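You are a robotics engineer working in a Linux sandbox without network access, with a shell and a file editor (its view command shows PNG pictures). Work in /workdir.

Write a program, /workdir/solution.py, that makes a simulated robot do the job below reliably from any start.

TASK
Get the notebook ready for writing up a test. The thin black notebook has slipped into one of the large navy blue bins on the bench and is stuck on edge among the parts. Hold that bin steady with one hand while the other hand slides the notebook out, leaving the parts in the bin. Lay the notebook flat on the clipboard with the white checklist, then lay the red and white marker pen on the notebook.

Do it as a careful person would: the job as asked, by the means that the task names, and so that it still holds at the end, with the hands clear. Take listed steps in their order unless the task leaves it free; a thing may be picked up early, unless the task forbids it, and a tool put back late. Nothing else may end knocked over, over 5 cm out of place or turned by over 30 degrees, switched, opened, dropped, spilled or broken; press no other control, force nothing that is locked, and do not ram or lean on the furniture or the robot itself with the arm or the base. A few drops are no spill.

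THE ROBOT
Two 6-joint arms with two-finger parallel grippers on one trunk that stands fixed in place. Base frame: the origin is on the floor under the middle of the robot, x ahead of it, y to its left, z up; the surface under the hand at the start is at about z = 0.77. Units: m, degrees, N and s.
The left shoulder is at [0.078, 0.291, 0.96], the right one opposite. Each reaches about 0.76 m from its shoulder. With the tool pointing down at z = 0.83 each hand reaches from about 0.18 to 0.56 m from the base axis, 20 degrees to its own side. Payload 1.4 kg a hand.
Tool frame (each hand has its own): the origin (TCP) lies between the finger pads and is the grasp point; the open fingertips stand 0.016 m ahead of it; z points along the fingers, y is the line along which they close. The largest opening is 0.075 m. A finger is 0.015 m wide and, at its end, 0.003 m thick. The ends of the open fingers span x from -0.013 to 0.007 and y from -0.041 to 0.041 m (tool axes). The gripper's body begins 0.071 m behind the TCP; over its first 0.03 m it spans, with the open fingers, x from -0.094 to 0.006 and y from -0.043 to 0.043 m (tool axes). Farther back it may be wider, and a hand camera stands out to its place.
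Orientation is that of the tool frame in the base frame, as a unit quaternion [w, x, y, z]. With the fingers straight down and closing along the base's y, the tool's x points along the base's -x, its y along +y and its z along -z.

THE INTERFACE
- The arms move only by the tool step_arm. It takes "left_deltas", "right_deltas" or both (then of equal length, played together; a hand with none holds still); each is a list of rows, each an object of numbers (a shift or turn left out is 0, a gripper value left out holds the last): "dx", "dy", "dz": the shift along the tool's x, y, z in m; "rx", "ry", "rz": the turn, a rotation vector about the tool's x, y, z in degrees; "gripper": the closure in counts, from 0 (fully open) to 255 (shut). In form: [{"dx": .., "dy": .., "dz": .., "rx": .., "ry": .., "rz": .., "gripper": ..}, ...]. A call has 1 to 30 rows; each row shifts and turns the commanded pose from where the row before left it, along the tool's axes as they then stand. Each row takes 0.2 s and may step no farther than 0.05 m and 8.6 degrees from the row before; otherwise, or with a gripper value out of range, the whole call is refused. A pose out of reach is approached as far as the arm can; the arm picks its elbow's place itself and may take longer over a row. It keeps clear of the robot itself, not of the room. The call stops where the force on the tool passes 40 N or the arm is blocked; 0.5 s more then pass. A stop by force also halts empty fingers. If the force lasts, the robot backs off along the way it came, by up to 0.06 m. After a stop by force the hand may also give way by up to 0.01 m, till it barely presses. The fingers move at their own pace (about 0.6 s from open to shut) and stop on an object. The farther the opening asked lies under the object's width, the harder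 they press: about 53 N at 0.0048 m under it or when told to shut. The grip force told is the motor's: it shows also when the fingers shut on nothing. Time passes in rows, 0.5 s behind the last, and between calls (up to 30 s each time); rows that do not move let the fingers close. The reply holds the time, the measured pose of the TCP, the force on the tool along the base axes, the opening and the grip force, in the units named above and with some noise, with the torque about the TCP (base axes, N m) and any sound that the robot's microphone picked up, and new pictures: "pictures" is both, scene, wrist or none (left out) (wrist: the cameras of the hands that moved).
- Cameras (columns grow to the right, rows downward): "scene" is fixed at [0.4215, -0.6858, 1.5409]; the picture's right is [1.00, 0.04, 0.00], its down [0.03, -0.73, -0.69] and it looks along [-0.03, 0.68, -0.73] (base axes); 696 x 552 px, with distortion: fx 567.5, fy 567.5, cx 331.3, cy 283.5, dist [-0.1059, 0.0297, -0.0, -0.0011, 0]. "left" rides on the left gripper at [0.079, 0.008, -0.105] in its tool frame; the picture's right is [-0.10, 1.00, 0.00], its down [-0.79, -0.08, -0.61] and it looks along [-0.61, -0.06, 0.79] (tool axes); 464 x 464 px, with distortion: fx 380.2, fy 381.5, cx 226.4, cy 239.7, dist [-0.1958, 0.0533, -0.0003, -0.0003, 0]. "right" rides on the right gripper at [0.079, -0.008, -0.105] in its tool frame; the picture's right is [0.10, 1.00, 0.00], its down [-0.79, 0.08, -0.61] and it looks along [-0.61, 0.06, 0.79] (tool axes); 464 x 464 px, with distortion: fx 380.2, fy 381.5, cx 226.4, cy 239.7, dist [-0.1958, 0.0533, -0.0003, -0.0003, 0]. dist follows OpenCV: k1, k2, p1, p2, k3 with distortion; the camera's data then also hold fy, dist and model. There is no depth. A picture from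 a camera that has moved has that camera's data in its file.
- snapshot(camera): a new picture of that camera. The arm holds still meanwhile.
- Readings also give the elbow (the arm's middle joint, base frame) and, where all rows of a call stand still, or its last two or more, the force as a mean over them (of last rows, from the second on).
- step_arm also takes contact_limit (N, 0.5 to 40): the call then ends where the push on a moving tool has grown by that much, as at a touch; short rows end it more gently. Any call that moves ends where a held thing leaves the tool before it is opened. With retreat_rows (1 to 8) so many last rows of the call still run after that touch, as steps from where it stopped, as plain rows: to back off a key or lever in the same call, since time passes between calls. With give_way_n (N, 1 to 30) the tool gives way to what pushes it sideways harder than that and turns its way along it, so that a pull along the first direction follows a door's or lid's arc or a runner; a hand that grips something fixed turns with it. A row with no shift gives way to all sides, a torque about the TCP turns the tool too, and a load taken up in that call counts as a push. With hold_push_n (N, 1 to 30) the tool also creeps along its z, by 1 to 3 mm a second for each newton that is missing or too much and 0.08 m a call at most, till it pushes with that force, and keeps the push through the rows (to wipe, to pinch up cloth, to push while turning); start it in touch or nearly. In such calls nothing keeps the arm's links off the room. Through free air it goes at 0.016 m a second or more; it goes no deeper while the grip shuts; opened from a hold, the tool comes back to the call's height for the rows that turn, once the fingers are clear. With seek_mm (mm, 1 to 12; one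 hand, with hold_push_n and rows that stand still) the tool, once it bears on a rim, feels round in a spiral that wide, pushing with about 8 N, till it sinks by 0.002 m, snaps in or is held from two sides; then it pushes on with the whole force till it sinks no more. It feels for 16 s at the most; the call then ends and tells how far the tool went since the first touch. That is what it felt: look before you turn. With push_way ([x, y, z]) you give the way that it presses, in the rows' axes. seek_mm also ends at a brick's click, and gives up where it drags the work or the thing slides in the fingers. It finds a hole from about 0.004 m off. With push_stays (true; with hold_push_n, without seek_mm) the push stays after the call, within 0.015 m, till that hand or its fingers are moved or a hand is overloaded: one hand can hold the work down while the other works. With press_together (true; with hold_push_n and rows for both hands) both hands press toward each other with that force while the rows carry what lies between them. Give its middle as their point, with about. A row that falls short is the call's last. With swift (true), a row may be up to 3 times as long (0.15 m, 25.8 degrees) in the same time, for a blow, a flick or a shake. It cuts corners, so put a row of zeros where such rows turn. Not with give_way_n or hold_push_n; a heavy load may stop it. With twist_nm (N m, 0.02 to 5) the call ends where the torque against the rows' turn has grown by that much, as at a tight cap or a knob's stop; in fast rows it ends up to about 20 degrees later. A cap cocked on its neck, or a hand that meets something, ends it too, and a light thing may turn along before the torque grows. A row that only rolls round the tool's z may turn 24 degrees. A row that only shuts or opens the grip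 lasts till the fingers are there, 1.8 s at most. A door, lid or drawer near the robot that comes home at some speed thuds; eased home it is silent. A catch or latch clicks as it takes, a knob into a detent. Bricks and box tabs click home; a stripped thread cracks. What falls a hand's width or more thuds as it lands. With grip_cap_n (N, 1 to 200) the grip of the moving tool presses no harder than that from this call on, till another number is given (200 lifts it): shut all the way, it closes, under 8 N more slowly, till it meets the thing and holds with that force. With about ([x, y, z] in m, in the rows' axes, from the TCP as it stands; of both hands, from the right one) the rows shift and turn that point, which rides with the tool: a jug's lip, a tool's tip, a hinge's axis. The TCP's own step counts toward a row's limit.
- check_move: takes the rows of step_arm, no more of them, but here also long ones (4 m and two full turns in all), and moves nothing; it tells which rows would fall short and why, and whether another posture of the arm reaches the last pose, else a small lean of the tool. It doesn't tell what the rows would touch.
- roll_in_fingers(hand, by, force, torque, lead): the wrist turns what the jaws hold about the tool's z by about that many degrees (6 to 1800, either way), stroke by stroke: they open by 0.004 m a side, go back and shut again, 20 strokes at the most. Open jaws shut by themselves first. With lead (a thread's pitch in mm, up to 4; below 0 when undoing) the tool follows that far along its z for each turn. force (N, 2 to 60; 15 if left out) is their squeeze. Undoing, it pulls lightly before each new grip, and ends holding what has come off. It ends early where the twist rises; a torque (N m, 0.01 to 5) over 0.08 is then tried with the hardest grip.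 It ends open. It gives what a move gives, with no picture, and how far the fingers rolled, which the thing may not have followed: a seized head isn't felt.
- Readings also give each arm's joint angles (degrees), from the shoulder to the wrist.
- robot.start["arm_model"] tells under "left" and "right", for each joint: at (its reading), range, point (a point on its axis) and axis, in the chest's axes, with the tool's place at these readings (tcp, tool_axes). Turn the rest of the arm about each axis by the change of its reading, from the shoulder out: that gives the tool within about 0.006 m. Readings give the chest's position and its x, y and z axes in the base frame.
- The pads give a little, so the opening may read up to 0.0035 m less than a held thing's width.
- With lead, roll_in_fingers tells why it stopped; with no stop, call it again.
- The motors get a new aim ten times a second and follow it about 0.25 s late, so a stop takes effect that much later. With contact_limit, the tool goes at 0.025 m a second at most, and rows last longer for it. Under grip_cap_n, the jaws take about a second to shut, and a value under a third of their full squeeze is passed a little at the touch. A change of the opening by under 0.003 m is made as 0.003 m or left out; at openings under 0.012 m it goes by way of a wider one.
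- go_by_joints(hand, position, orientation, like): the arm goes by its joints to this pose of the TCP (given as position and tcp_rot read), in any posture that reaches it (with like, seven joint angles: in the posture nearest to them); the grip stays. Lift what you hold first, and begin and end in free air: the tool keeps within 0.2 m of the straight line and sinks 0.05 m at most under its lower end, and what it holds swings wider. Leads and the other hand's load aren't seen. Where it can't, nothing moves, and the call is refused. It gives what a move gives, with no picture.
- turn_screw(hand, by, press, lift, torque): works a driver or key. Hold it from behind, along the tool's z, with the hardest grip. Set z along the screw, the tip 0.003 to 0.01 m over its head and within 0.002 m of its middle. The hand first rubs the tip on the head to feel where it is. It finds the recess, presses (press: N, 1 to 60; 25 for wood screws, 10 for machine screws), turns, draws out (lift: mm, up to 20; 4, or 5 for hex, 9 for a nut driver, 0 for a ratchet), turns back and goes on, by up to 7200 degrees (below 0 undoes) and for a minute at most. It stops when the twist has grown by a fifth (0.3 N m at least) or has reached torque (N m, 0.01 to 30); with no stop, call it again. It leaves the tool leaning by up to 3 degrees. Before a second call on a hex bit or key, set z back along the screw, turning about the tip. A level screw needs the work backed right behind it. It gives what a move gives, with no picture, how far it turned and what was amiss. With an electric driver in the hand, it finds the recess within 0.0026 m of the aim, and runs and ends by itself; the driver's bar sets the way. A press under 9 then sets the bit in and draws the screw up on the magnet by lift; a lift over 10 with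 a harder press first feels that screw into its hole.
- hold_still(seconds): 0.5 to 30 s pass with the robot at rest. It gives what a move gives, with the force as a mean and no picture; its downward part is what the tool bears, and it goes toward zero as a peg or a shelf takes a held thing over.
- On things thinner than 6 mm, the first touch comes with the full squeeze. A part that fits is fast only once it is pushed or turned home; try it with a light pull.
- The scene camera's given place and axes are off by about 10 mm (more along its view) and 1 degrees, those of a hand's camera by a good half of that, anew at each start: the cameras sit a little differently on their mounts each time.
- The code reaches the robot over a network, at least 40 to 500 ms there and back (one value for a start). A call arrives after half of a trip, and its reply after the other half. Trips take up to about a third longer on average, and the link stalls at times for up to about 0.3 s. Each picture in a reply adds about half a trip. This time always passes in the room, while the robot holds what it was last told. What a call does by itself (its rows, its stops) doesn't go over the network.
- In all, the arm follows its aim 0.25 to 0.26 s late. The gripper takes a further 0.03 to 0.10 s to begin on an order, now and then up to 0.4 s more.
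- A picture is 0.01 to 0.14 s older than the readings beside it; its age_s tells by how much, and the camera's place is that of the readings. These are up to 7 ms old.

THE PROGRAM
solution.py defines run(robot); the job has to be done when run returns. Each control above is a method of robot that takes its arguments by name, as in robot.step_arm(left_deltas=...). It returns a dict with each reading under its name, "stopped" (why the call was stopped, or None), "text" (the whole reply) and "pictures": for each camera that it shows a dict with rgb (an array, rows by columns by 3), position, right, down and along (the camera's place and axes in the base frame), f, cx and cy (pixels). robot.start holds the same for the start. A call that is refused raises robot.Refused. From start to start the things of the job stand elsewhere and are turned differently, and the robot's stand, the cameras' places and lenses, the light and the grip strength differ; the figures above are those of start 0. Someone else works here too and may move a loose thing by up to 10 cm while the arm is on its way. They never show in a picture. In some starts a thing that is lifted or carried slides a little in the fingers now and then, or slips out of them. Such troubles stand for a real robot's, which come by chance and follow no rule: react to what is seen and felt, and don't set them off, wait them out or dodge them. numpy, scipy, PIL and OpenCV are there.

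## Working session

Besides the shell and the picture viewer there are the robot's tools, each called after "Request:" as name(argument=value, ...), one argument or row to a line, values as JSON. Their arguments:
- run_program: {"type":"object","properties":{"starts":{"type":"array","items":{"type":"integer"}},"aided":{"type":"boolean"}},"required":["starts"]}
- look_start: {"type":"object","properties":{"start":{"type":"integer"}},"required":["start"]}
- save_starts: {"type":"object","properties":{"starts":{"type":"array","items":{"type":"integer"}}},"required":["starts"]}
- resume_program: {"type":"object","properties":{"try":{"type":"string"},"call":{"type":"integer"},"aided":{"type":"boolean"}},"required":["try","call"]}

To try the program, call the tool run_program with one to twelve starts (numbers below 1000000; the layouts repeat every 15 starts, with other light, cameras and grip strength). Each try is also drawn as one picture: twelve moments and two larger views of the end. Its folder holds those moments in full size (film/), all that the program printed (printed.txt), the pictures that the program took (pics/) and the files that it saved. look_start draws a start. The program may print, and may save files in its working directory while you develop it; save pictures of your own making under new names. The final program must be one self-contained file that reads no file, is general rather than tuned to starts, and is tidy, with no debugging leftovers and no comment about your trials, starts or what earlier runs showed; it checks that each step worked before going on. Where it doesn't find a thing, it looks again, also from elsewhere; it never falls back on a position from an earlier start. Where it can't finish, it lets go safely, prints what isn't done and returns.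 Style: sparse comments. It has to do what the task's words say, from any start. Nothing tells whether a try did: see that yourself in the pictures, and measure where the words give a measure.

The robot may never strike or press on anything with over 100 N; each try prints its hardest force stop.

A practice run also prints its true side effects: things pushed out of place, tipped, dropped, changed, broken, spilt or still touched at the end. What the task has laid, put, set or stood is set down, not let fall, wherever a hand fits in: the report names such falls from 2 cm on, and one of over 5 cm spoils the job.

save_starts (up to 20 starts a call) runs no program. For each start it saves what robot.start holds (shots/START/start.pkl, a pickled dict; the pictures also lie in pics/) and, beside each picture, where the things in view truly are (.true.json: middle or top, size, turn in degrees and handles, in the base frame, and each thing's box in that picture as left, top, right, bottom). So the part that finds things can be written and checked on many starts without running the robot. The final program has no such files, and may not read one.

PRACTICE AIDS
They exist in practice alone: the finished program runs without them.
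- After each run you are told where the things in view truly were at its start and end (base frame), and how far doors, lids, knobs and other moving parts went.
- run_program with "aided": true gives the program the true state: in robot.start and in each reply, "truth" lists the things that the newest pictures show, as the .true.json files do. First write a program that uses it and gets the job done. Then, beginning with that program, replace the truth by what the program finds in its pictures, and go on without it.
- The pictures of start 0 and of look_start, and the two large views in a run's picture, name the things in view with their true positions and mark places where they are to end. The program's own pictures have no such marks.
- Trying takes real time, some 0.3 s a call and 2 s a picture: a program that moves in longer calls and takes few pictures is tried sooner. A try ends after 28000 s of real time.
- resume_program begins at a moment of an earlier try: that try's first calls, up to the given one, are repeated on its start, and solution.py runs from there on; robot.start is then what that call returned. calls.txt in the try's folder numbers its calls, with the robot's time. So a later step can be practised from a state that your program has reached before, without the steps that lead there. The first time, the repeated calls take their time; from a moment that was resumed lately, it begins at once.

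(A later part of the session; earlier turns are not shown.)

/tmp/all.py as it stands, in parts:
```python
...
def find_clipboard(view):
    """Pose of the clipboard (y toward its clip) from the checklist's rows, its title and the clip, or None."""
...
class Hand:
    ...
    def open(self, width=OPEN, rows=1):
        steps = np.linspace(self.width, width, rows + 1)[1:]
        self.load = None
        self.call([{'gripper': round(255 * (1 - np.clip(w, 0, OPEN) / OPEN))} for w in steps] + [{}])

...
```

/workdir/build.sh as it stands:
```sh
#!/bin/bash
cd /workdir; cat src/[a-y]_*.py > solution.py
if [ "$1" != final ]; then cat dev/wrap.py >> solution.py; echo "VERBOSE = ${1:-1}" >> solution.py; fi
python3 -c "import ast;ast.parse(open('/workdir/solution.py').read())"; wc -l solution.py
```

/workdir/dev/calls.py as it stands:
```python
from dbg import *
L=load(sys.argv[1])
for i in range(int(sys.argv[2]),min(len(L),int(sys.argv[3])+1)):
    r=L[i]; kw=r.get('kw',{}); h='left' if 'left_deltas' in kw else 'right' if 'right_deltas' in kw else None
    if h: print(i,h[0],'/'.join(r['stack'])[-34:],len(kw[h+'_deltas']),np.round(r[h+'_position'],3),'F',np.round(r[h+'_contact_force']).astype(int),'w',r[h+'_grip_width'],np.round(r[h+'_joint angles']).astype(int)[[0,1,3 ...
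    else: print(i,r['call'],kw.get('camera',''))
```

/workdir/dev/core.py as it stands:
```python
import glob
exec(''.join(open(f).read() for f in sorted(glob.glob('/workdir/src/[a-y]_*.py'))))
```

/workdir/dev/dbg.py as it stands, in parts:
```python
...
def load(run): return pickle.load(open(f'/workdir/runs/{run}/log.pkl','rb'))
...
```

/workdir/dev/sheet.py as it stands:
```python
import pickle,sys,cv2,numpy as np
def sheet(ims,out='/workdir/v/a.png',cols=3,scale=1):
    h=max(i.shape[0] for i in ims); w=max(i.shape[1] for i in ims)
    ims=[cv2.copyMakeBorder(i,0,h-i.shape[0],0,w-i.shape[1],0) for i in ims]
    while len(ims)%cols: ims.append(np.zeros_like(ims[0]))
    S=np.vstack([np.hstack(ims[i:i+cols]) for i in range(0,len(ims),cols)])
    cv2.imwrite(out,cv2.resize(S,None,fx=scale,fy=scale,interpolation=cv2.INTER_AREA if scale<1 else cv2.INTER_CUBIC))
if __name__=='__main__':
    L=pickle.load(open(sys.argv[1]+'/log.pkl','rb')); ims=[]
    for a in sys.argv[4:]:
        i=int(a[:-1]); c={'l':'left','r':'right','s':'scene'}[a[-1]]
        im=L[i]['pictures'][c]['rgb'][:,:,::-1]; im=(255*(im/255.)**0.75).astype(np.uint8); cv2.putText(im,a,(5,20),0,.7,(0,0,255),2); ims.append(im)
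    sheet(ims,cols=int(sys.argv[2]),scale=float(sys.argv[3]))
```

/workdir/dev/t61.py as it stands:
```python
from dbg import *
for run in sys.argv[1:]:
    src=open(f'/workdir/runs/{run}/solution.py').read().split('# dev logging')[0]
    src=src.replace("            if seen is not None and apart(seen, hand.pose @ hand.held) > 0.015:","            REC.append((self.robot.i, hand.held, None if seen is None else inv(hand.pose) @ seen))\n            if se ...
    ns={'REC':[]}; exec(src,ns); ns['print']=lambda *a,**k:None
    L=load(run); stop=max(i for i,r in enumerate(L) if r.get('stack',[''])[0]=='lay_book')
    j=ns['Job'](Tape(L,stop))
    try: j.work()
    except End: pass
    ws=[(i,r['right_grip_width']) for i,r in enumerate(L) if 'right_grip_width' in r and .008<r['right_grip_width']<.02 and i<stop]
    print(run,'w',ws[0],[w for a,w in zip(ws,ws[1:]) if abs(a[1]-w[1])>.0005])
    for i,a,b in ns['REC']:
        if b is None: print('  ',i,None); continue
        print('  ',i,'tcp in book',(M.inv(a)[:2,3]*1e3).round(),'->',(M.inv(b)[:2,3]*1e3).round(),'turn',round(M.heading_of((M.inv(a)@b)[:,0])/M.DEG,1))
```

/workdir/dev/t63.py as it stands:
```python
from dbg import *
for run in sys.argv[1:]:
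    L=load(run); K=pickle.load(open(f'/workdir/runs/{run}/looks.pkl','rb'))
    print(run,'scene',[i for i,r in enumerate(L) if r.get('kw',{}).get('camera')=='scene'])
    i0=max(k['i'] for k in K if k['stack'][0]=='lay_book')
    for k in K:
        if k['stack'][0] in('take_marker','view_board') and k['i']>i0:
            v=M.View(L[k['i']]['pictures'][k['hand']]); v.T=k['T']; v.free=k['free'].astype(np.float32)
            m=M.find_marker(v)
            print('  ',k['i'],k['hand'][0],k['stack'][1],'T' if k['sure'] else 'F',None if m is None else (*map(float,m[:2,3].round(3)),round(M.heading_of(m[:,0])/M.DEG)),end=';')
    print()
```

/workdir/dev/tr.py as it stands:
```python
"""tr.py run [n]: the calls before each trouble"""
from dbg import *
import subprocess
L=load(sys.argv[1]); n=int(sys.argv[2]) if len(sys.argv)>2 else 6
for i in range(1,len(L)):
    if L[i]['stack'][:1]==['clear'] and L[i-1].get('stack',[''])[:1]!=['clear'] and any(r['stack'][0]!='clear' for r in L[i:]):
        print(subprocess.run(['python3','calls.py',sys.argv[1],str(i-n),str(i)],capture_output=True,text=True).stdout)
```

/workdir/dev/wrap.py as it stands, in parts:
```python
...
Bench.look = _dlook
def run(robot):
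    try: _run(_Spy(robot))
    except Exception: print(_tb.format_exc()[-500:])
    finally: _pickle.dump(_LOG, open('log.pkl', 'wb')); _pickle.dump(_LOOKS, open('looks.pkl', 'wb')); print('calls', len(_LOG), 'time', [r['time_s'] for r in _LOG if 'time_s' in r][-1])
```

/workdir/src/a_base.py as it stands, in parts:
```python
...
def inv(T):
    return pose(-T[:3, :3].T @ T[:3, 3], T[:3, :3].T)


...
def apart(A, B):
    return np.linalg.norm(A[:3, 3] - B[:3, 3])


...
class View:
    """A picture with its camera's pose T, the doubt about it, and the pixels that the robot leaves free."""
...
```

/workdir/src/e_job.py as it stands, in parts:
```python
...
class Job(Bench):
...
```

Request:
run_program(
  starts=[0,2,5,7,9,14,20,21],
)

```text
start 0: the program ran to its end; ended at 358 s after 199 calls; force stops 0; side effects: none; picture: runs/025_start0/film.png
truly, at the start (base frame, m): large navy bin middle [0.714, 0.065, 0.82], turned -116.0 degrees; notebook middle [0.687, 0.088, 0.836], turned -98.0 degrees; clipboard middle [0.355, -0.168, 0.779], turned -26.0 degrees; marker pen middle [0.458, 0.092, 0.779], turned 16.0 degrees; small motor middle [0.502, -0.233, 0.811], turned -116.0 degrees; nylon bush middle [0.56, -0.111, 0.811], turned -116.0 degrees; small solenoid middle [0.433, -0.377, 0.811], turned -116.0 degrees; small solenoid middle [0.552, -0.255, 0.811], turned -116.0 degrees; large navy bin middle [0.552, -0.273, 0.82], turned -116.0 degrees; small motor middle [0.6, -0.155, 0.811], turned -116.0 degrees; small solenoid middle [0.595, -0.038, 0.811], turned -116.0 degrees; nylon bush middle [0.489, -0.387, 0.811], turned -116.0 degrees; large navy bin middle [0.606, -0.161, 0.82], turned -116.0 degrees; small motor middle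 [0.654, 0.084, 0.811], turned -116.0 degrees; large navy bin middle [0.498, -0.386, 0.82], turned -116.0 degrees; wooden strip middle [0.23, -0.48, 0.775], turned -116.0 degrees
truly, at the end (base frame, m): large navy bin middle [0.714, 0.065, 0.82], turned -116.0 degrees; notebook middle [0.355, -0.175, 0.78], turned -65.0 degrees; clipboard middle [0.355, -0.168, 0.779], turned -26.0 degrees; marker pen middle [0.351, -0.178, 0.795], turned -155.0 degrees; wooden strip middle [0.23, -0.48, 0.775], turned -116.0 degrees; small solenoid middle [0.433, -0.377, 0.811], turned -116.0 degrees; nylon bush middle [0.489, -0.387, 0.811], turned -116.0 degrees; large navy bin middle [0.498, -0.386, 0.82], turned -116.0 degrees; small motor middle [0.537, -0.415, 0.811], turned -116.0 degrees; small motor middle [0.502, -0.233, 0.811], turned -116.0 degrees; small solenoid middle [0.552, -0.255, 0.811], turned -116.0 degrees; large navy bin middle [0.552, -0.273, 0.82], turned -116.0 degrees; nylon bush middle [0.598, -0.287, 0.811], turned -116.0 degrees
truly, parts that move: top workshop drawer slides from 0 (shut) to 400 (open) mm: 0 at the start, 0 to 0 on the way, 0 at the end
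test drop at [0.0089 0.0621 0.0535]
Trouble: test drop
Done.
calls 200 time 357.6

start 2: the program ran to its end; ended at 373 s after 196 calls; force stops 0; side effects: none; picture: runs/025_start2/film.png
truly, at the start (base frame, m): large navy bin middle [0.714, 0.065, 0.82], turned -116.0 degrees; notebook middle [0.687, 0.088, 0.836], turned -98.0 degrees; clipboard middle [0.355, -0.168, 0.779], turned -26.0 degrees; marker pen middle [0.463, 0.13, 0.779], turned -36.0 degrees; small motor middle [0.502, -0.233, 0.811], turned -116.0 degrees; nylon bush middle [0.56, -0.111, 0.811], turned -116.0 degrees; small solenoid middle [0.433, -0.377, 0.811], turned -116.0 degrees; small solenoid middle [0.552, -0.255, 0.811], turned -116.0 degrees; small solenoid middle [0.595, -0.038, 0.811], turned -116.0 degrees; small motor middle [0.6, -0.155, 0.811], turned -116.0 degrees; large navy bin middle [0.552, -0.273, 0.82], turned -116.0 degrees; nylon bush middle [0.489, -0.387, 0.811], turned -116.0 degrees; small motor middle [0.654, 0.084, 0.811], turned -116.0 degrees; large navy bin middle [0.606, -0.161, 0.82], turned -116.0 degrees; large navy bin middle [0.498, -0.386, 0.82], turned -116.0 degrees; wooden strip middle [0.23, -0.48, 0.775], turned -116.0 degrees
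truly, at the end (base frame, m): large navy bin middle [0.715, 0.065, 0.82], turned -115.0 degrees; notebook middle [0.36, -0.164, 0.78], turned -60.0 degrees; clipboard middle [0.355, -0.168, 0.779], turned -26.0 degrees; marker pen middle [0.355, -0.171, 0.796], turned -149.0 degrees; wooden strip middle [0.23, -0.48, 0.775], turned -116.0 degrees; small solenoid middle [0.433, -0.377, 0.811], turned -116.0 degrees; nylon bush middle [0.489, -0.387, 0.811], turned -116.0 degrees; large navy bin middle [0.498, -0.386, 0.82], turned -116.0 degrees; small motor middle [0.537, -0.415, 0.811], turned -116.0 degrees; small motor middle [0.502, -0.233, 0.811], turned -116.0 degrees; small solenoid middle [0.552, -0.255, 0.811], turned -116.0 degrees; large navy bin middle [0.552, -0.273, 0.82], turned -116.0 degrees; small sky blue bin middle [0.634, -0.496, 1.074], turned -116.0 degrees; nylon bush middle [0.598, -0.287, 0.811], turned -116.0 degrees
truly, parts that move: top workshop drawer slides from 0 (shut) to 400 (open) mm: 0 at the start, 0 to 0 on the way, 0 at the end
test drop at [0.0111 0.1436 0.0481]
Trouble: test drop
Done.
calls 197 time 373.1

start 5: the program ran to its end; ended at 415 s after 245 calls; force stops 0; side effects: none; picture: runs/025_start5/film.png
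truly, at the start (base frame, m): large navy bin middle [0.714, 0.065, 0.82], turned -116.0 degrees; notebook middle [0.687, 0.088, 0.836], turned -98.0 degrees; clipboard middle [0.355, -0.168, 0.779], turned -26.0 degrees; marker pen middle [0.508, 0.286, 0.779], turned 112.0 degrees; small motor middle [0.502, -0.233, 0.811], turned -116.0 degrees; nylon bush middle [0.56, -0.111, 0.811], turned -116.0 degrees; small solenoid middle [0.433, -0.377, 0.811], turned -116.0 degrees; small solenoid middle [0.552, -0.255, 0.811], turned -116.0 degrees; small solenoid middle [0.595, -0.038, 0.811], turned -116.0 degrees; small motor middle [0.6, -0.155, 0.811], turned -116.0 degrees; large navy bin middle [0.552, -0.273, 0.82], turned -116.0 degrees; small motor middle [0.654, 0.084, 0.811], turned -116.0 degrees; large navy bin middle [0.606, -0.161, 0.82], turned -116.0 degrees; nylon bush middle [0.489, -0.387, 0.811], turned -116.0 degrees; nylon bush middle [0.645, -0.062, 0.811], turned -116.0 degrees
truly, at the end (base frame, m): large navy bin middle [0.714, 0.065, 0.82], turned -116.0 degrees; notebook middle [0.358, -0.167, 0.78], turned -60.0 degrees; clipboard middle [0.359, -0.16, 0.779], turned -26.0 degrees; marker pen middle [0.348, -0.176, 0.797], turned -149.0 degrees; wooden strip middle [0.23, -0.48, 0.775], turned -116.0 degrees; small solenoid middle [0.433, -0.377, 0.811], turned -116.0 degrees; nylon bush middle [0.489, -0.387, 0.811], turned -116.0 degrees; large navy bin middle [0.498, -0.386, 0.82], turned -116.0 degrees; small motor middle [0.537, -0.415, 0.811], turned -116.0 degrees; small motor middle [0.502, -0.233, 0.811], turned -116.0 degrees; small solenoid middle [0.552, -0.255, 0.811], turned -116.0 degrees; large navy bin middle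 [0.552, -0.273, 0.82], turned -116.0 degrees; small sky blue bin middle [0.634, -0.496, 1.074], turned -116.0 degrees; nylon bush middle [0.598, -0.287, 0.811], turned -116.0 degrees
truly, parts that move: top workshop drawer slides from 0 (shut) to 400 (open) mm: 0 at the start, 0 to 0 on the way, 0 at the end
Trouble: the left hand does not hold its load
test drop at [0.0027 0.0773 0.0537]
Trouble: test drop
Done.
calls 246 time 414.4

start 7: the program ran to its end; ended at 375 s after 218 calls; force stops 0; side effects: none; picture: runs/025_start7/film.png
truly, at the start (base frame, m): large navy bin middle [0.714, 0.065, 0.82], turned -116.0 degrees; notebook middle [0.687, 0.088, 0.836], turned -98.0 degrees; clipboard middle [0.355, -0.168, 0.779], turned -26.0 degrees; marker pen middle [0.463, 0.183, 0.779], turned -108.0 degrees; small solenoid middle [0.433, -0.377, 0.811], turned -116.0 degrees; small motor middle [0.502, -0.232, 0.811], turned -116.0 degrees; nylon bush middle [0.489, -0.387, 0.811], turned -116.0 degrees; large navy bin middle [0.499, -0.386, 0.82], turned -116.0 degrees; small solenoid middle [0.552, -0.255, 0.811], turned -116.0 degrees; large navy bin middle [0.553, -0.273, 0.82], turned -116.0 degrees; small motor middle [0.537, -0.415, 0.811], turned -116.0 degrees; nylon bush middle [0.598, -0.287, 0.811], turned -116.0 degrees; nylon bush middle [0.56, -0.111, 0.811], turned -116.0 degrees; small motor middle [0.6, -0.155, 0.811], turned -116.0 degrees; large navy bin middle [0.606, -0.16, 0.82], turned -116.0 degrees; wooden strip middle [0.23, -0.48, 0.775], turned -115.0 degrees
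truly, at the end (base frame, m): large navy bin middle [0.715, 0.065, 0.82], turned -116.0 degrees; notebook middle [0.358, -0.175, 0.78], turned -65.0 degrees; clipboard middle [0.355, -0.168, 0.779], turned -25.0 degrees; marker pen middle [0.353, -0.179, 0.795], turned -155.0 degrees; wooden strip middle [0.23, -0.48, 0.775], turned -115.0 degrees; small solenoid middle [0.433, -0.377, 0.811], turned -116.0 degrees; nylon bush middle [0.489, -0.387, 0.811], turned -116.0 degrees; large navy bin middle [0.499, -0.386, 0.82], turned -116.0 degrees; small motor middle [0.537, -0.415, 0.811], turned -116.0 degrees; small motor middle [0.502, -0.232, 0.811], turned -116.0 degrees; small solenoid middle [0.552, -0.255, 0.811], turned -116.0 degrees; large navy bin middle [0.553, -0.273, 0.82], turned -116.0 degrees; small sky blue bin middle [0.634, -0.496, 1.074], turned -116.0 degrees; nylon bush middle [0.598, -0.287, 0.811], turned -116.0 degrees
truly, parts that move: top workshop drawer slides from 0 (shut) to 400 (open) mm: 0 at the start, 0 to 0 on the way, 0 at the end
Trouble: the notebook has slid in the fingers
test drop at [0.0143 0.0449 0.0454]
Trouble: test drop
Done.
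calls 219 time 375.3

start 9: the program ran to its end; ended at 374 s after 222 calls; force stops 0; side effects: none; picture: runs/025_start9/film.png
truly, at the start (base frame, m): large navy bin middle [0.714, 0.065, 0.82], turned -116.0 degrees; notebook middle [0.687, 0.088, 0.836], turned -98.0 degrees; clipboard middle [0.355, -0.168, 0.779], turned -26.0 degrees; marker pen middle [0.512, 0.152, 0.779], turned -74.0 degrees; small motor middle [0.502, -0.233, 0.811], turned -116.0 degrees; nylon bush middle [0.56, -0.111, 0.811], turned -116.0 degrees; small solenoid middle [0.595, -0.038, 0.811], turned -116.0 degrees; small solenoid middle [0.552, -0.255, 0.811], turned -116.0 degrees; small motor middle [0.6, -0.155, 0.811], turned -116.0 degrees; small solenoid middle [0.433, -0.377, 0.811], turned -116.0 degrees; large navy bin middle [0.552, -0.273, 0.82], turned -116.0 degrees; large navy bin middle [0.606, -0.161, 0.82], turned -116.0 degrees; nylon bush middle [0.645, -0.062, 0.811], turned -116.0 degrees; nylon bush middle [0.489, -0.387, 0.811], turned -116.0 degrees; nylon bush middle [0.598, -0.287, 0.811], turned -116.0 degrees; small solenoid middle [0.645, -0.189, 0.811], turned -116.0 degrees
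truly, at the end (base frame, m): large navy bin middle [0.715, 0.064, 0.82], turned -115.0 degrees; notebook middle [0.342, -0.164, 0.78], turned -72.0 degrees; clipboard middle [0.355, -0.168, 0.779], turned -26.0 degrees; marker pen middle [0.34, -0.166, 0.796], turned -162.0 degrees; wooden strip middle [0.23, -0.48, 0.775], turned -116.0 degrees; small solenoid middle [0.433, -0.377, 0.811], turned -116.0 degrees; nylon bush middle [0.489, -0.387, 0.811], turned -116.0 degrees; large navy bin middle [0.498, -0.386, 0.82], turned -116.0 degrees; small motor middle [0.537, -0.415, 0.811], turned -116.0 degrees; small motor middle [0.502, -0.233, 0.811], turned -116.0 degrees; small solenoid middle [0.552, -0.255, 0.811], turned -116.0 degrees; large navy bin middle [0.552, -0.273, 0.82], turned -116.0 degrees; small sky blue bin middle [0.634, -0.496, 1.074], turned -116.0 degrees; nylon bush middle [0.598, -0.287, 0.811], turned -116.0 degrees
truly, parts that move: top workshop drawer slides from 0 (shut) to 400 (open) mm: 0 at the start, 0 to 0 on the way, 0 at the end
test drop at [0.0223 0.1067 0.0524]
Trouble: test drop
Done.
calls 223 time 374.4

start 14: the program ran to its end; ended at 307 s after 205 calls; force stops 0; side effects: none; picture: runs/025_start14/film.png
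truly, at the start (base frame, m): large navy bin middle [0.714, 0.065, 0.82], turned -116.0 degrees; notebook middle [0.687, 0.088, 0.836], turned -98.0 degrees; clipboard middle [0.355, -0.168, 0.779], turned -26.0 degrees; marker pen middle [0.442, 0.056, 0.779], turned -174.0 degrees; small motor middle [0.502, -0.233, 0.811], turned -116.0 degrees; nylon bush middle [0.56, -0.111, 0.811], turned -116.0 degrees; small solenoid middle [0.433, -0.377, 0.811], turned -116.0 degrees; small solenoid middle [0.552, -0.255, 0.811], turned -116.0 degrees; large navy bin middle [0.552, -0.273, 0.82], turned -116.0 degrees; small motor middle [0.6, -0.155, 0.811], turned -116.0 degrees; nylon bush middle [0.489, -0.387, 0.811], turned -116.0 degrees; small solenoid middle [0.595, -0.038, 0.811], turned -116.0 degrees; large navy bin middle [0.606, -0.161, 0.82], turned -116.0 degrees; large navy bin middle [0.498, -0.386, 0.82], turned -116.0 degrees; nylon bush middle [0.598, -0.287, 0.811], turned -116.0 degrees; small solenoid middle [0.645, -0.189, 0.811], turned -116.0 degrees
truly, at the end (base frame, m): large navy bin middle [0.715, 0.065, 0.82], turned -115.0 degrees; notebook middle [0.352, -0.17, 0.78], turned -61.0 degrees; clipboard middle [0.355, -0.168, 0.779], turned -26.0 degrees; marker pen middle [0.349, -0.177, 0.795], turned -150.0 degrees; wooden strip middle [0.23, -0.48, 0.775], turned -116.0 degrees; small solenoid middle [0.433, -0.377, 0.811], turned -116.0 degrees; nylon bush middle [0.489, -0.387, 0.811], turned -116.0 degrees; large navy bin middle [0.498, -0.386, 0.82], turned -116.0 degrees; small motor middle [0.537, -0.415, 0.811], turned -116.0 degrees; small motor middle [0.502, -0.233, 0.811], turned -116.0 degrees; small sky blue bin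 middle [0.634, -0.496, 1.074], turned -116.0 degrees; small solenoid middle [0.552, -0.255, 0.811], turned -116.0 degrees; large navy bin middle [0.552, -0.273, 0.82], turned -116.0 degrees; nylon bush middle [0.598, -0.287, 0.811], turned -116.0 degrees
truly, parts that move: top workshop drawer slides from 0 (shut) to 400 (open) mm: 0 at the start, 0 to 0 on the way, 0 at the end
test drop at [0.0137 0.0747 0.0474]
Trouble: test drop
Done.
calls 206 time 306.5

start 20: the program ran to its end; ended at 381 s after 212 calls; force stops 0; side effects: none; picture: runs/025_start20/film.png
truly, at the start (base frame, m): large navy bin middle [0.714, 0.065, 0.82], turned -116.0 degrees; notebook middle [0.687, 0.088, 0.836], turned -98.0 degrees; clipboard middle [0.355, -0.168, 0.779], turned -26.0 degrees; marker pen middle [0.508, 0.286, 0.779], turned 112.0 degrees; small solenoid middle [0.433, -0.377, 0.811], turned -116.0 degrees; nylon bush middle [0.489, -0.387, 0.811], turned -116.0 degrees; small motor middle [0.502, -0.232, 0.811], turned -116.0 degrees; large navy bin middle [0.499, -0.386, 0.82], turned -116.0 degrees; small solenoid middle [0.552, -0.255, 0.811], turned -116.0 degrees; large navy bin middle [0.553, -0.273, 0.82], turned -116.0 degrees; small motor middle [0.537, -0.415, 0.811], turned -116.0 degrees; nylon bush middle [0.598, -0.287, 0.811], turned -116.0 degrees; nylon bush middle [0.56, -0.111, 0.811], turned -116.0 degrees; small motor middle [0.6, -0.155, 0.811], turned -116.0 degrees; large navy bin middle [0.606, -0.16, 0.82], turned -116.0 degrees; small solenoid middle [0.645, -0.189, 0.811], turned -116.0 degrees
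truly, at the end (base frame, m): large navy bin middle [0.715, 0.065, 0.82], turned -116.0 degrees; notebook middle [0.352, -0.173, 0.78], turned -66.0 degrees; clipboard middle [0.355, -0.168, 0.779], turned -25.0 degrees; marker pen middle [0.346, -0.178, 0.796], turned -155.0 degrees; wooden strip middle [0.23, -0.48, 0.775], turned -115.0 degrees; small solenoid middle [0.433, -0.377, 0.811], turned -116.0 degrees; nylon bush middle [0.489, -0.387, 0.811], turned -116.0 degrees; large navy bin middle [0.499, -0.386, 0.82], turned -116.0 degrees; small motor middle [0.537, -0.415, 0.811], turned -116.0 degrees; small motor middle [0.502, -0.232, 0.811], turned -116.0 degrees; small solenoid middle [0.552, -0.255, 0.811], turned -116.0 degrees; large navy bin middle [0.553, -0.273, 0.82], turned -116.0 degrees; small sky blue bin middle [0.634, -0.496, 1.074], turned -116.0 degrees; nylon bush middle [0.598, -0.287, 0.811], turned -116.0 degrees
truly, parts that move: top workshop drawer slides from 0 (shut) to 400 (open) mm: 0 at the start, 0 to 0 on the way, 0 at the end
test drop at [0.0096 0.0551 0.0514]
Trouble: test drop
Done.
calls 213 time 381.0

start 21: the program ran to its end; ended at 323 s after 203 calls; force stops 0; side effects: none; picture: runs/025_start21/film.png
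truly, at the start (base frame, m): large navy bin middle [0.714, 0.065, 0.82], turned -116.0 degrees; notebook middle [0.687, 0.088, 0.836], turned -98.0 degrees; clipboard middle [0.355, -0.168, 0.779], turned -26.0 degrees; marker pen middle [0.485, 0.184, 0.779], turned 90.0 degrees; small motor middle [0.502, -0.233, 0.811], turned -116.0 degrees; nylon bush middle [0.56, -0.111, 0.811], turned -116.0 degrees; small solenoid middle [0.595, -0.038, 0.811], turned -116.0 degrees; small solenoid middle [0.552, -0.255, 0.811], turned -116.0 degrees; small solenoid middle [0.433, -0.377, 0.811], turned -116.0 degrees; small motor middle [0.6, -0.155, 0.811], turned -116.0 degrees; small motor middle [0.654, 0.084, 0.811], turned -116.0 degrees; large navy bin middle [0.552, -0.273, 0.82], turned -116.0 degrees; large navy bin middle [0.606, -0.161, 0.82], turned -116.0 degrees; nylon bush middle [0.645, -0.062, 0.811], turned -116.0 degrees; wide sky blue bin middle [0.657, 0.281, 0.805], turned -116.0 degrees
truly, at the end (base frame, m): large navy bin middle [0.715, 0.065, 0.82], turned -115.0 degrees; notebook middle [0.358, -0.168, 0.78], turned -59.0 degrees; clipboard middle [0.355, -0.168, 0.779], turned -26.0 degrees; marker pen middle [0.354, -0.174, 0.795], turned -149.0 degrees; wooden strip middle [0.23, -0.48, 0.775], turned -116.0 degrees; small solenoid middle [0.433, -0.377, 0.811], turned -116.0 degrees; nylon bush middle [0.489, -0.387, 0.811], turned -116.0 degrees; large navy bin middle [0.498, -0.386, 0.82], turned -116.0 degrees; small motor middle [0.537, -0.415, 0.811], turned -116.0 degrees; small motor middle [0.502, -0.233, 0.811], turned -116.0 degrees; small sky blue bin middle [0.634, -0.496, 1.074], turned -116.0 degrees; large navy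 bin middle [0.552, -0.273, 0.82], turned -116.0 degrees; small solenoid middle [0.552, -0.255, 0.811], turned -116.0 degrees; nylon bush middle [0.598, -0.287, 0.811], turned -116.0 degrees
truly, parts that move: top workshop drawer slides from 0 (shut) to 400 (open) mm: 0 at the start, 0 to 0 on the way, 0 at the end
test drop at [0.0054 0.0704 0.0577]
Trouble: test drop
Done.
calls 204 time 323.3
```

```bash
cd /workdir/dev; python3 t63.py 025_start5; python3 tr.py 025_start5 5; python3 - <<'E'
from dbg import *
run='025_start5'
L=load(run); K=pickle.load(open(f'/workdir/runs/{run}/looks.pkl','rb'))
for k in K:
    if k['stack'][0] in('view_board',) or k['stack'][1:2]==['view_board']:
        v=M.View(L[k['i']]['pictures'][k['hand']]); v.T=k['T']; v.free=k['free'].astype(np.float32)
        b=M.find_clipboard(v); print(k['i'],k['hand'][0],None if b is None else b[:2,3].round(3),end='; ')
E
python3 t61.py 025_start7
```

```text
025_start5 scene [3, 118, 144, 201]
   116 r peer T None;   121 l scan T (0.516, 0.279, 110);   124 l look F (0.517, 0.278, 111);   142 r peer T None;   147 l scan T (0.489, 0.197, 113);   150 l look F (0.49, 0.196, 113);   193 r peer T (0.41, -0.074, 152);   196 r scan T (0.413, -0.074, 154);   199 r peer T None;   204 r scan T (0.412, -0.075, 155);   207 r look T (0.416, -0.075, 154);   242 r peer T (0.357, -0.175, -149);
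127 l take_marker/slide/follow 4 [0.514 0.276 0.824] F [-7  1  1] w 0.0508 [  8  51  68  60  91 -61] 
128 l take_marker/slide/follow 2 [0.514 0.276 0.814] F [2 0 1] w 0.0508 [  8  51  69  58  91 -61] 
129 l take_marker/slide/follow 2 [0.512 0.277 0.802] F [1 0 2] w 0.0508 [  8  52  71  56  91 -61] 
130 l take_marker/slide/follow 2 [0.512 0.277 0.791] F [0 0 2] w 0.0508 [  8  53  71  55  91 -62] 
131 l take_marker/shut 3 [0.511 0.278 0.788] F [0 0 1] w 0.0 [  8  53  71  55  91 -62] 
132 r clear/withdraw/open 2 [ 0.248 -0.409  1.012] F [2 0 3] w 0.075 [-30 -16 110  70  90   0] 

178 l lay_marker/_dcarry/follow 2 [ 0.414 -0.057  0.843] F [-4  4  0] w 0.0158 [42 54 56 57 90 40] 
179 l lay_marker/_dcarry/follow 2 [ 0.407 -0.07   0.844] F [-2  1  1] w 0.0158 [43 54 56 57 90 45] 
180 l lay_marker/_dcarry/follow 2 [ 0.399 -0.087  0.844] F [-4  4  0] w 0.0158 [45 55 55 57 90 50] 
181 l lay_marker/_dcarry/follow 2 [ 0.394 -0.104  0.843] F [ 4 -4  1] w 0.0158 [46 55 55 55 89 56] 
182 l lay_marker/_dcarry/open 2 [ 0.394 -0.105  0.843] F [1 0 1] w 0.0298 [46 55 55 55 89 56] 
183 r clear/withdraw/open 2 [ 0.249 -0.411  1.012] F [0 0 1] w 0.075 [-30 -16 110  70  90   0] 

26 r [ 0.355 -0.17 ]; 29 r [ 0.355 -0.169]; 93 l [ 0.356 -0.17 ]; 100 l [ 0.356 -0.17 ]; 116 r [ 0.355 -0.169]; 142 r [ 0.355 -0.169]; 193 r [ 0.355 -0.169]; 196 r [ 0.355 -0.17 ]; 199 r [ 0.355 -0.17 ]; 242 r [ 0.358 -0.161]; Traceback (most recent call last):
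  File "/workdir/dev/t61.py", line 8, in <module>
    try: j.work()
         ~~~~~~^^
  File "<string>", line 1452, in work
  File "<string>", line 1427, in advance
  File "<string>", line 1205, in take_out_book
  File "<string>", line 973, in look
  File "<string>", line 860, in picture
  File "<string>", line 757, in call
  File "/workdir/dev/dbg.py", line 27, in f
    s.i+=1; assert s.L[s.i]['call']==name,(s.i,name,s.L[s.i]['call']); return s.L[s.i]
                   ^^^^^^^^^^^^^^^^^^^^^^
AssertionError: (88, 'step_arm', 'snapshot')
```

```bash
cd /workdir/dev; python3 calls.py 025_start7 66 92 | cut -c1-130; python3 - <<'E'
from dbg import *
K=pickle.load(open('/workdir/runs/025_start7/looks.pkl','rb'))
print([(k['i'],k['hand'][0],k['stack'][0][:6],k['sure'],k['again']) for k in K if 80<k['i']<135])
E
```

```text
66 r ke_out_book/close_in/settle/follow 1 [0.633 0.083 0.881] F [-11  -8  -2] w 0.034 [32 64 45 22 99 83] 
67 r ke_out_book/close_in/settle/follow 1 [0.635 0.084 0.884] F [-6 -3 -1] w 0.034 [32 64 45 21 99 83] 
68 r take_out_book/shut 3 [0.635 0.084 0.886] F [-4 -2 -1] w 0.0126 [32 64 45 22 99 83] 
69 r take_out_book/slide/follow 2 [0.627 0.082 0.889] F [12  7 -1] w 0.0126 [33 61 50 20 99 83] 
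70 r take_out_book/slide/follow 3 [0.614 0.081 0.9  ] F [ 8  5 -1] w 0.0126 [33 57 55 20 99 84] 
71 r take_out_book/slide/follow 3 [0.605 0.078 0.913] F [ 0 -1 -2] w 0.0126 [ 33  54  58  20 100  84] 
72 r take_out_book/slide/follow 2 [0.595 0.077 0.924] F [10  6 -1] w 0.0126 [ 34  51  62  19 100  84] 
73 r take_out_book/slide/follow 2 [0.586 0.074 0.933] F [13  8 -1] w 0.0126 [ 34  47  66  18 100  84] 
74 r take_out_book/slide/follow 2 [0.575 0.074 0.94 ] F [ 5  3 -2] w 0.0126 [ 35  45  68  18 101  85] 
75 r take_out_book/slide/follow 3 [0.566 0.073 0.954] F [8 6 0] w 0.0126 [ 35  42  70  19 101  85] 
76 r take_out_book/slide/follow 2 [0.556 0.072 0.964] F [8 6 0] w 0.0126 [ 36  39  73  19 101  86] 
77 r take_out_book/slide/follow 2 [0.545 0.07  0.971] F [-4 -3 -4] w 0.0126 [ 36  37  75  20 102  86] 
78 r take_out_book/slide/follow 2 [0.539 0.069 0.986] F [ 6  4 -1] w 0.0126 [ 37  34  76  20 102  86] 
79 r take_out_book/slide/follow 2 [0.526 0.067 0.99 ] F [ 4  3 -2] w 0.0126 [ 38  32  78  22 103  87] 
80 r take_out_book/travel/follow 12 [ 0.376 -0.009  1.067] F [3 2 0] w 0.0126 [ 28   0 105  22  60  43] 
81 r take_out_book/travel/follow 14 [ 0.32 -0.24  0.94] F [ 0  1 -3] w 0.0124 [-21   1 135  34  28   9] 
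82 l take_out_book/withdraw/open 3 [0.699 0.132 0.87 ] F [0 0 1] w 0.0338 [ 13  62  48  19  80 -10] 
83 l ake_out_book/withdraw/slide/follow 8 [0.677 0.142 0.885] F [ 8 -2  0] w 0.0338 [ 12  54  60  17  80 -10] 
84 l ake_out_book/withdraw/slide/follow 5 [0.656 0.152 0.909] F [11 -3 -1] w 0.0338 [ 12  46  69  14  79 -11] 
85 l ake_out_book/withdraw/slide/follow 4 [0.637 0.164 0.93 ] F [ 8 -2  0] w 0.0338 [ 11  39  76  14  78 -11] 
86 l take_out_book/withdraw/open 2 [0.636 0.165 0.93 ] F [ 6 -2  0] w 0.075 [ 11  39  76  14  78 -11] 
87 l take_out_book/look/picture 5 [0.636 0.165 0.93 ] F [ 6 -1  0] w 0.075 [ 11  39  76  14  78 -11] 
88 snapshot left
89 r lay_book/travel/follow 1 [ 0.316 -0.237  0.942] F [ 2 -3 -1] w 0.0124 [-21   1 136  35  27  10] 
90 r lay_book/look/picture 5 [ 0.316 -0.237  0.942] F [ 1  0 -1] w 0.0124 [-21   1 136  35  27  10] 
91 snapshot right
92 r lay_book/slide/follow 4 [ 0.317 -0.234  0.914] F [ 0 -1  0] w 0.0124 [-21   5 139  26  27  11] 
[(88, 'l', 'take_o', True, True), (91, 'r', 'lay_bo', True, True), (96, 'l', 'lay_bo', True, True), (98, 'r', 'lay_bo', True, True), (103, 'l', 'lay_bo', True, True), (111, 'r', 'lay_bo', True, True), (116, 'l', 'lay_bo', True, True), (118, 'r', 'lay_bo', True, True), (124, 'l', 'lay_bo', True, True)]
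```

```bash
cd /workdir; python3 - <<'E'
s=open('dev/wrap.py').read()
s=s.replace("def run(robot):\n","""_fhb, _HELD = find_held_book, []
_lay = Job.lay_book
def _dlay(self, hand):
    _HELD[:] = [hand]
    return _lay(self, hand)
Job.lay_book = _dlay
def find_held_book(view, T):
    seen = _fhb(view, T)
    if seen is None or apart(seen, T) > 0.01: print('in hand', None if seen is None else ((inv(seen) @ _HELD[0].pose)[:2, 3] * 1e3).round())
    return seen
def run(robot):
""")
open('dev/wrap.py','w').write(s)
E
./build.sh 0
```

```text
1514 solution.py
```

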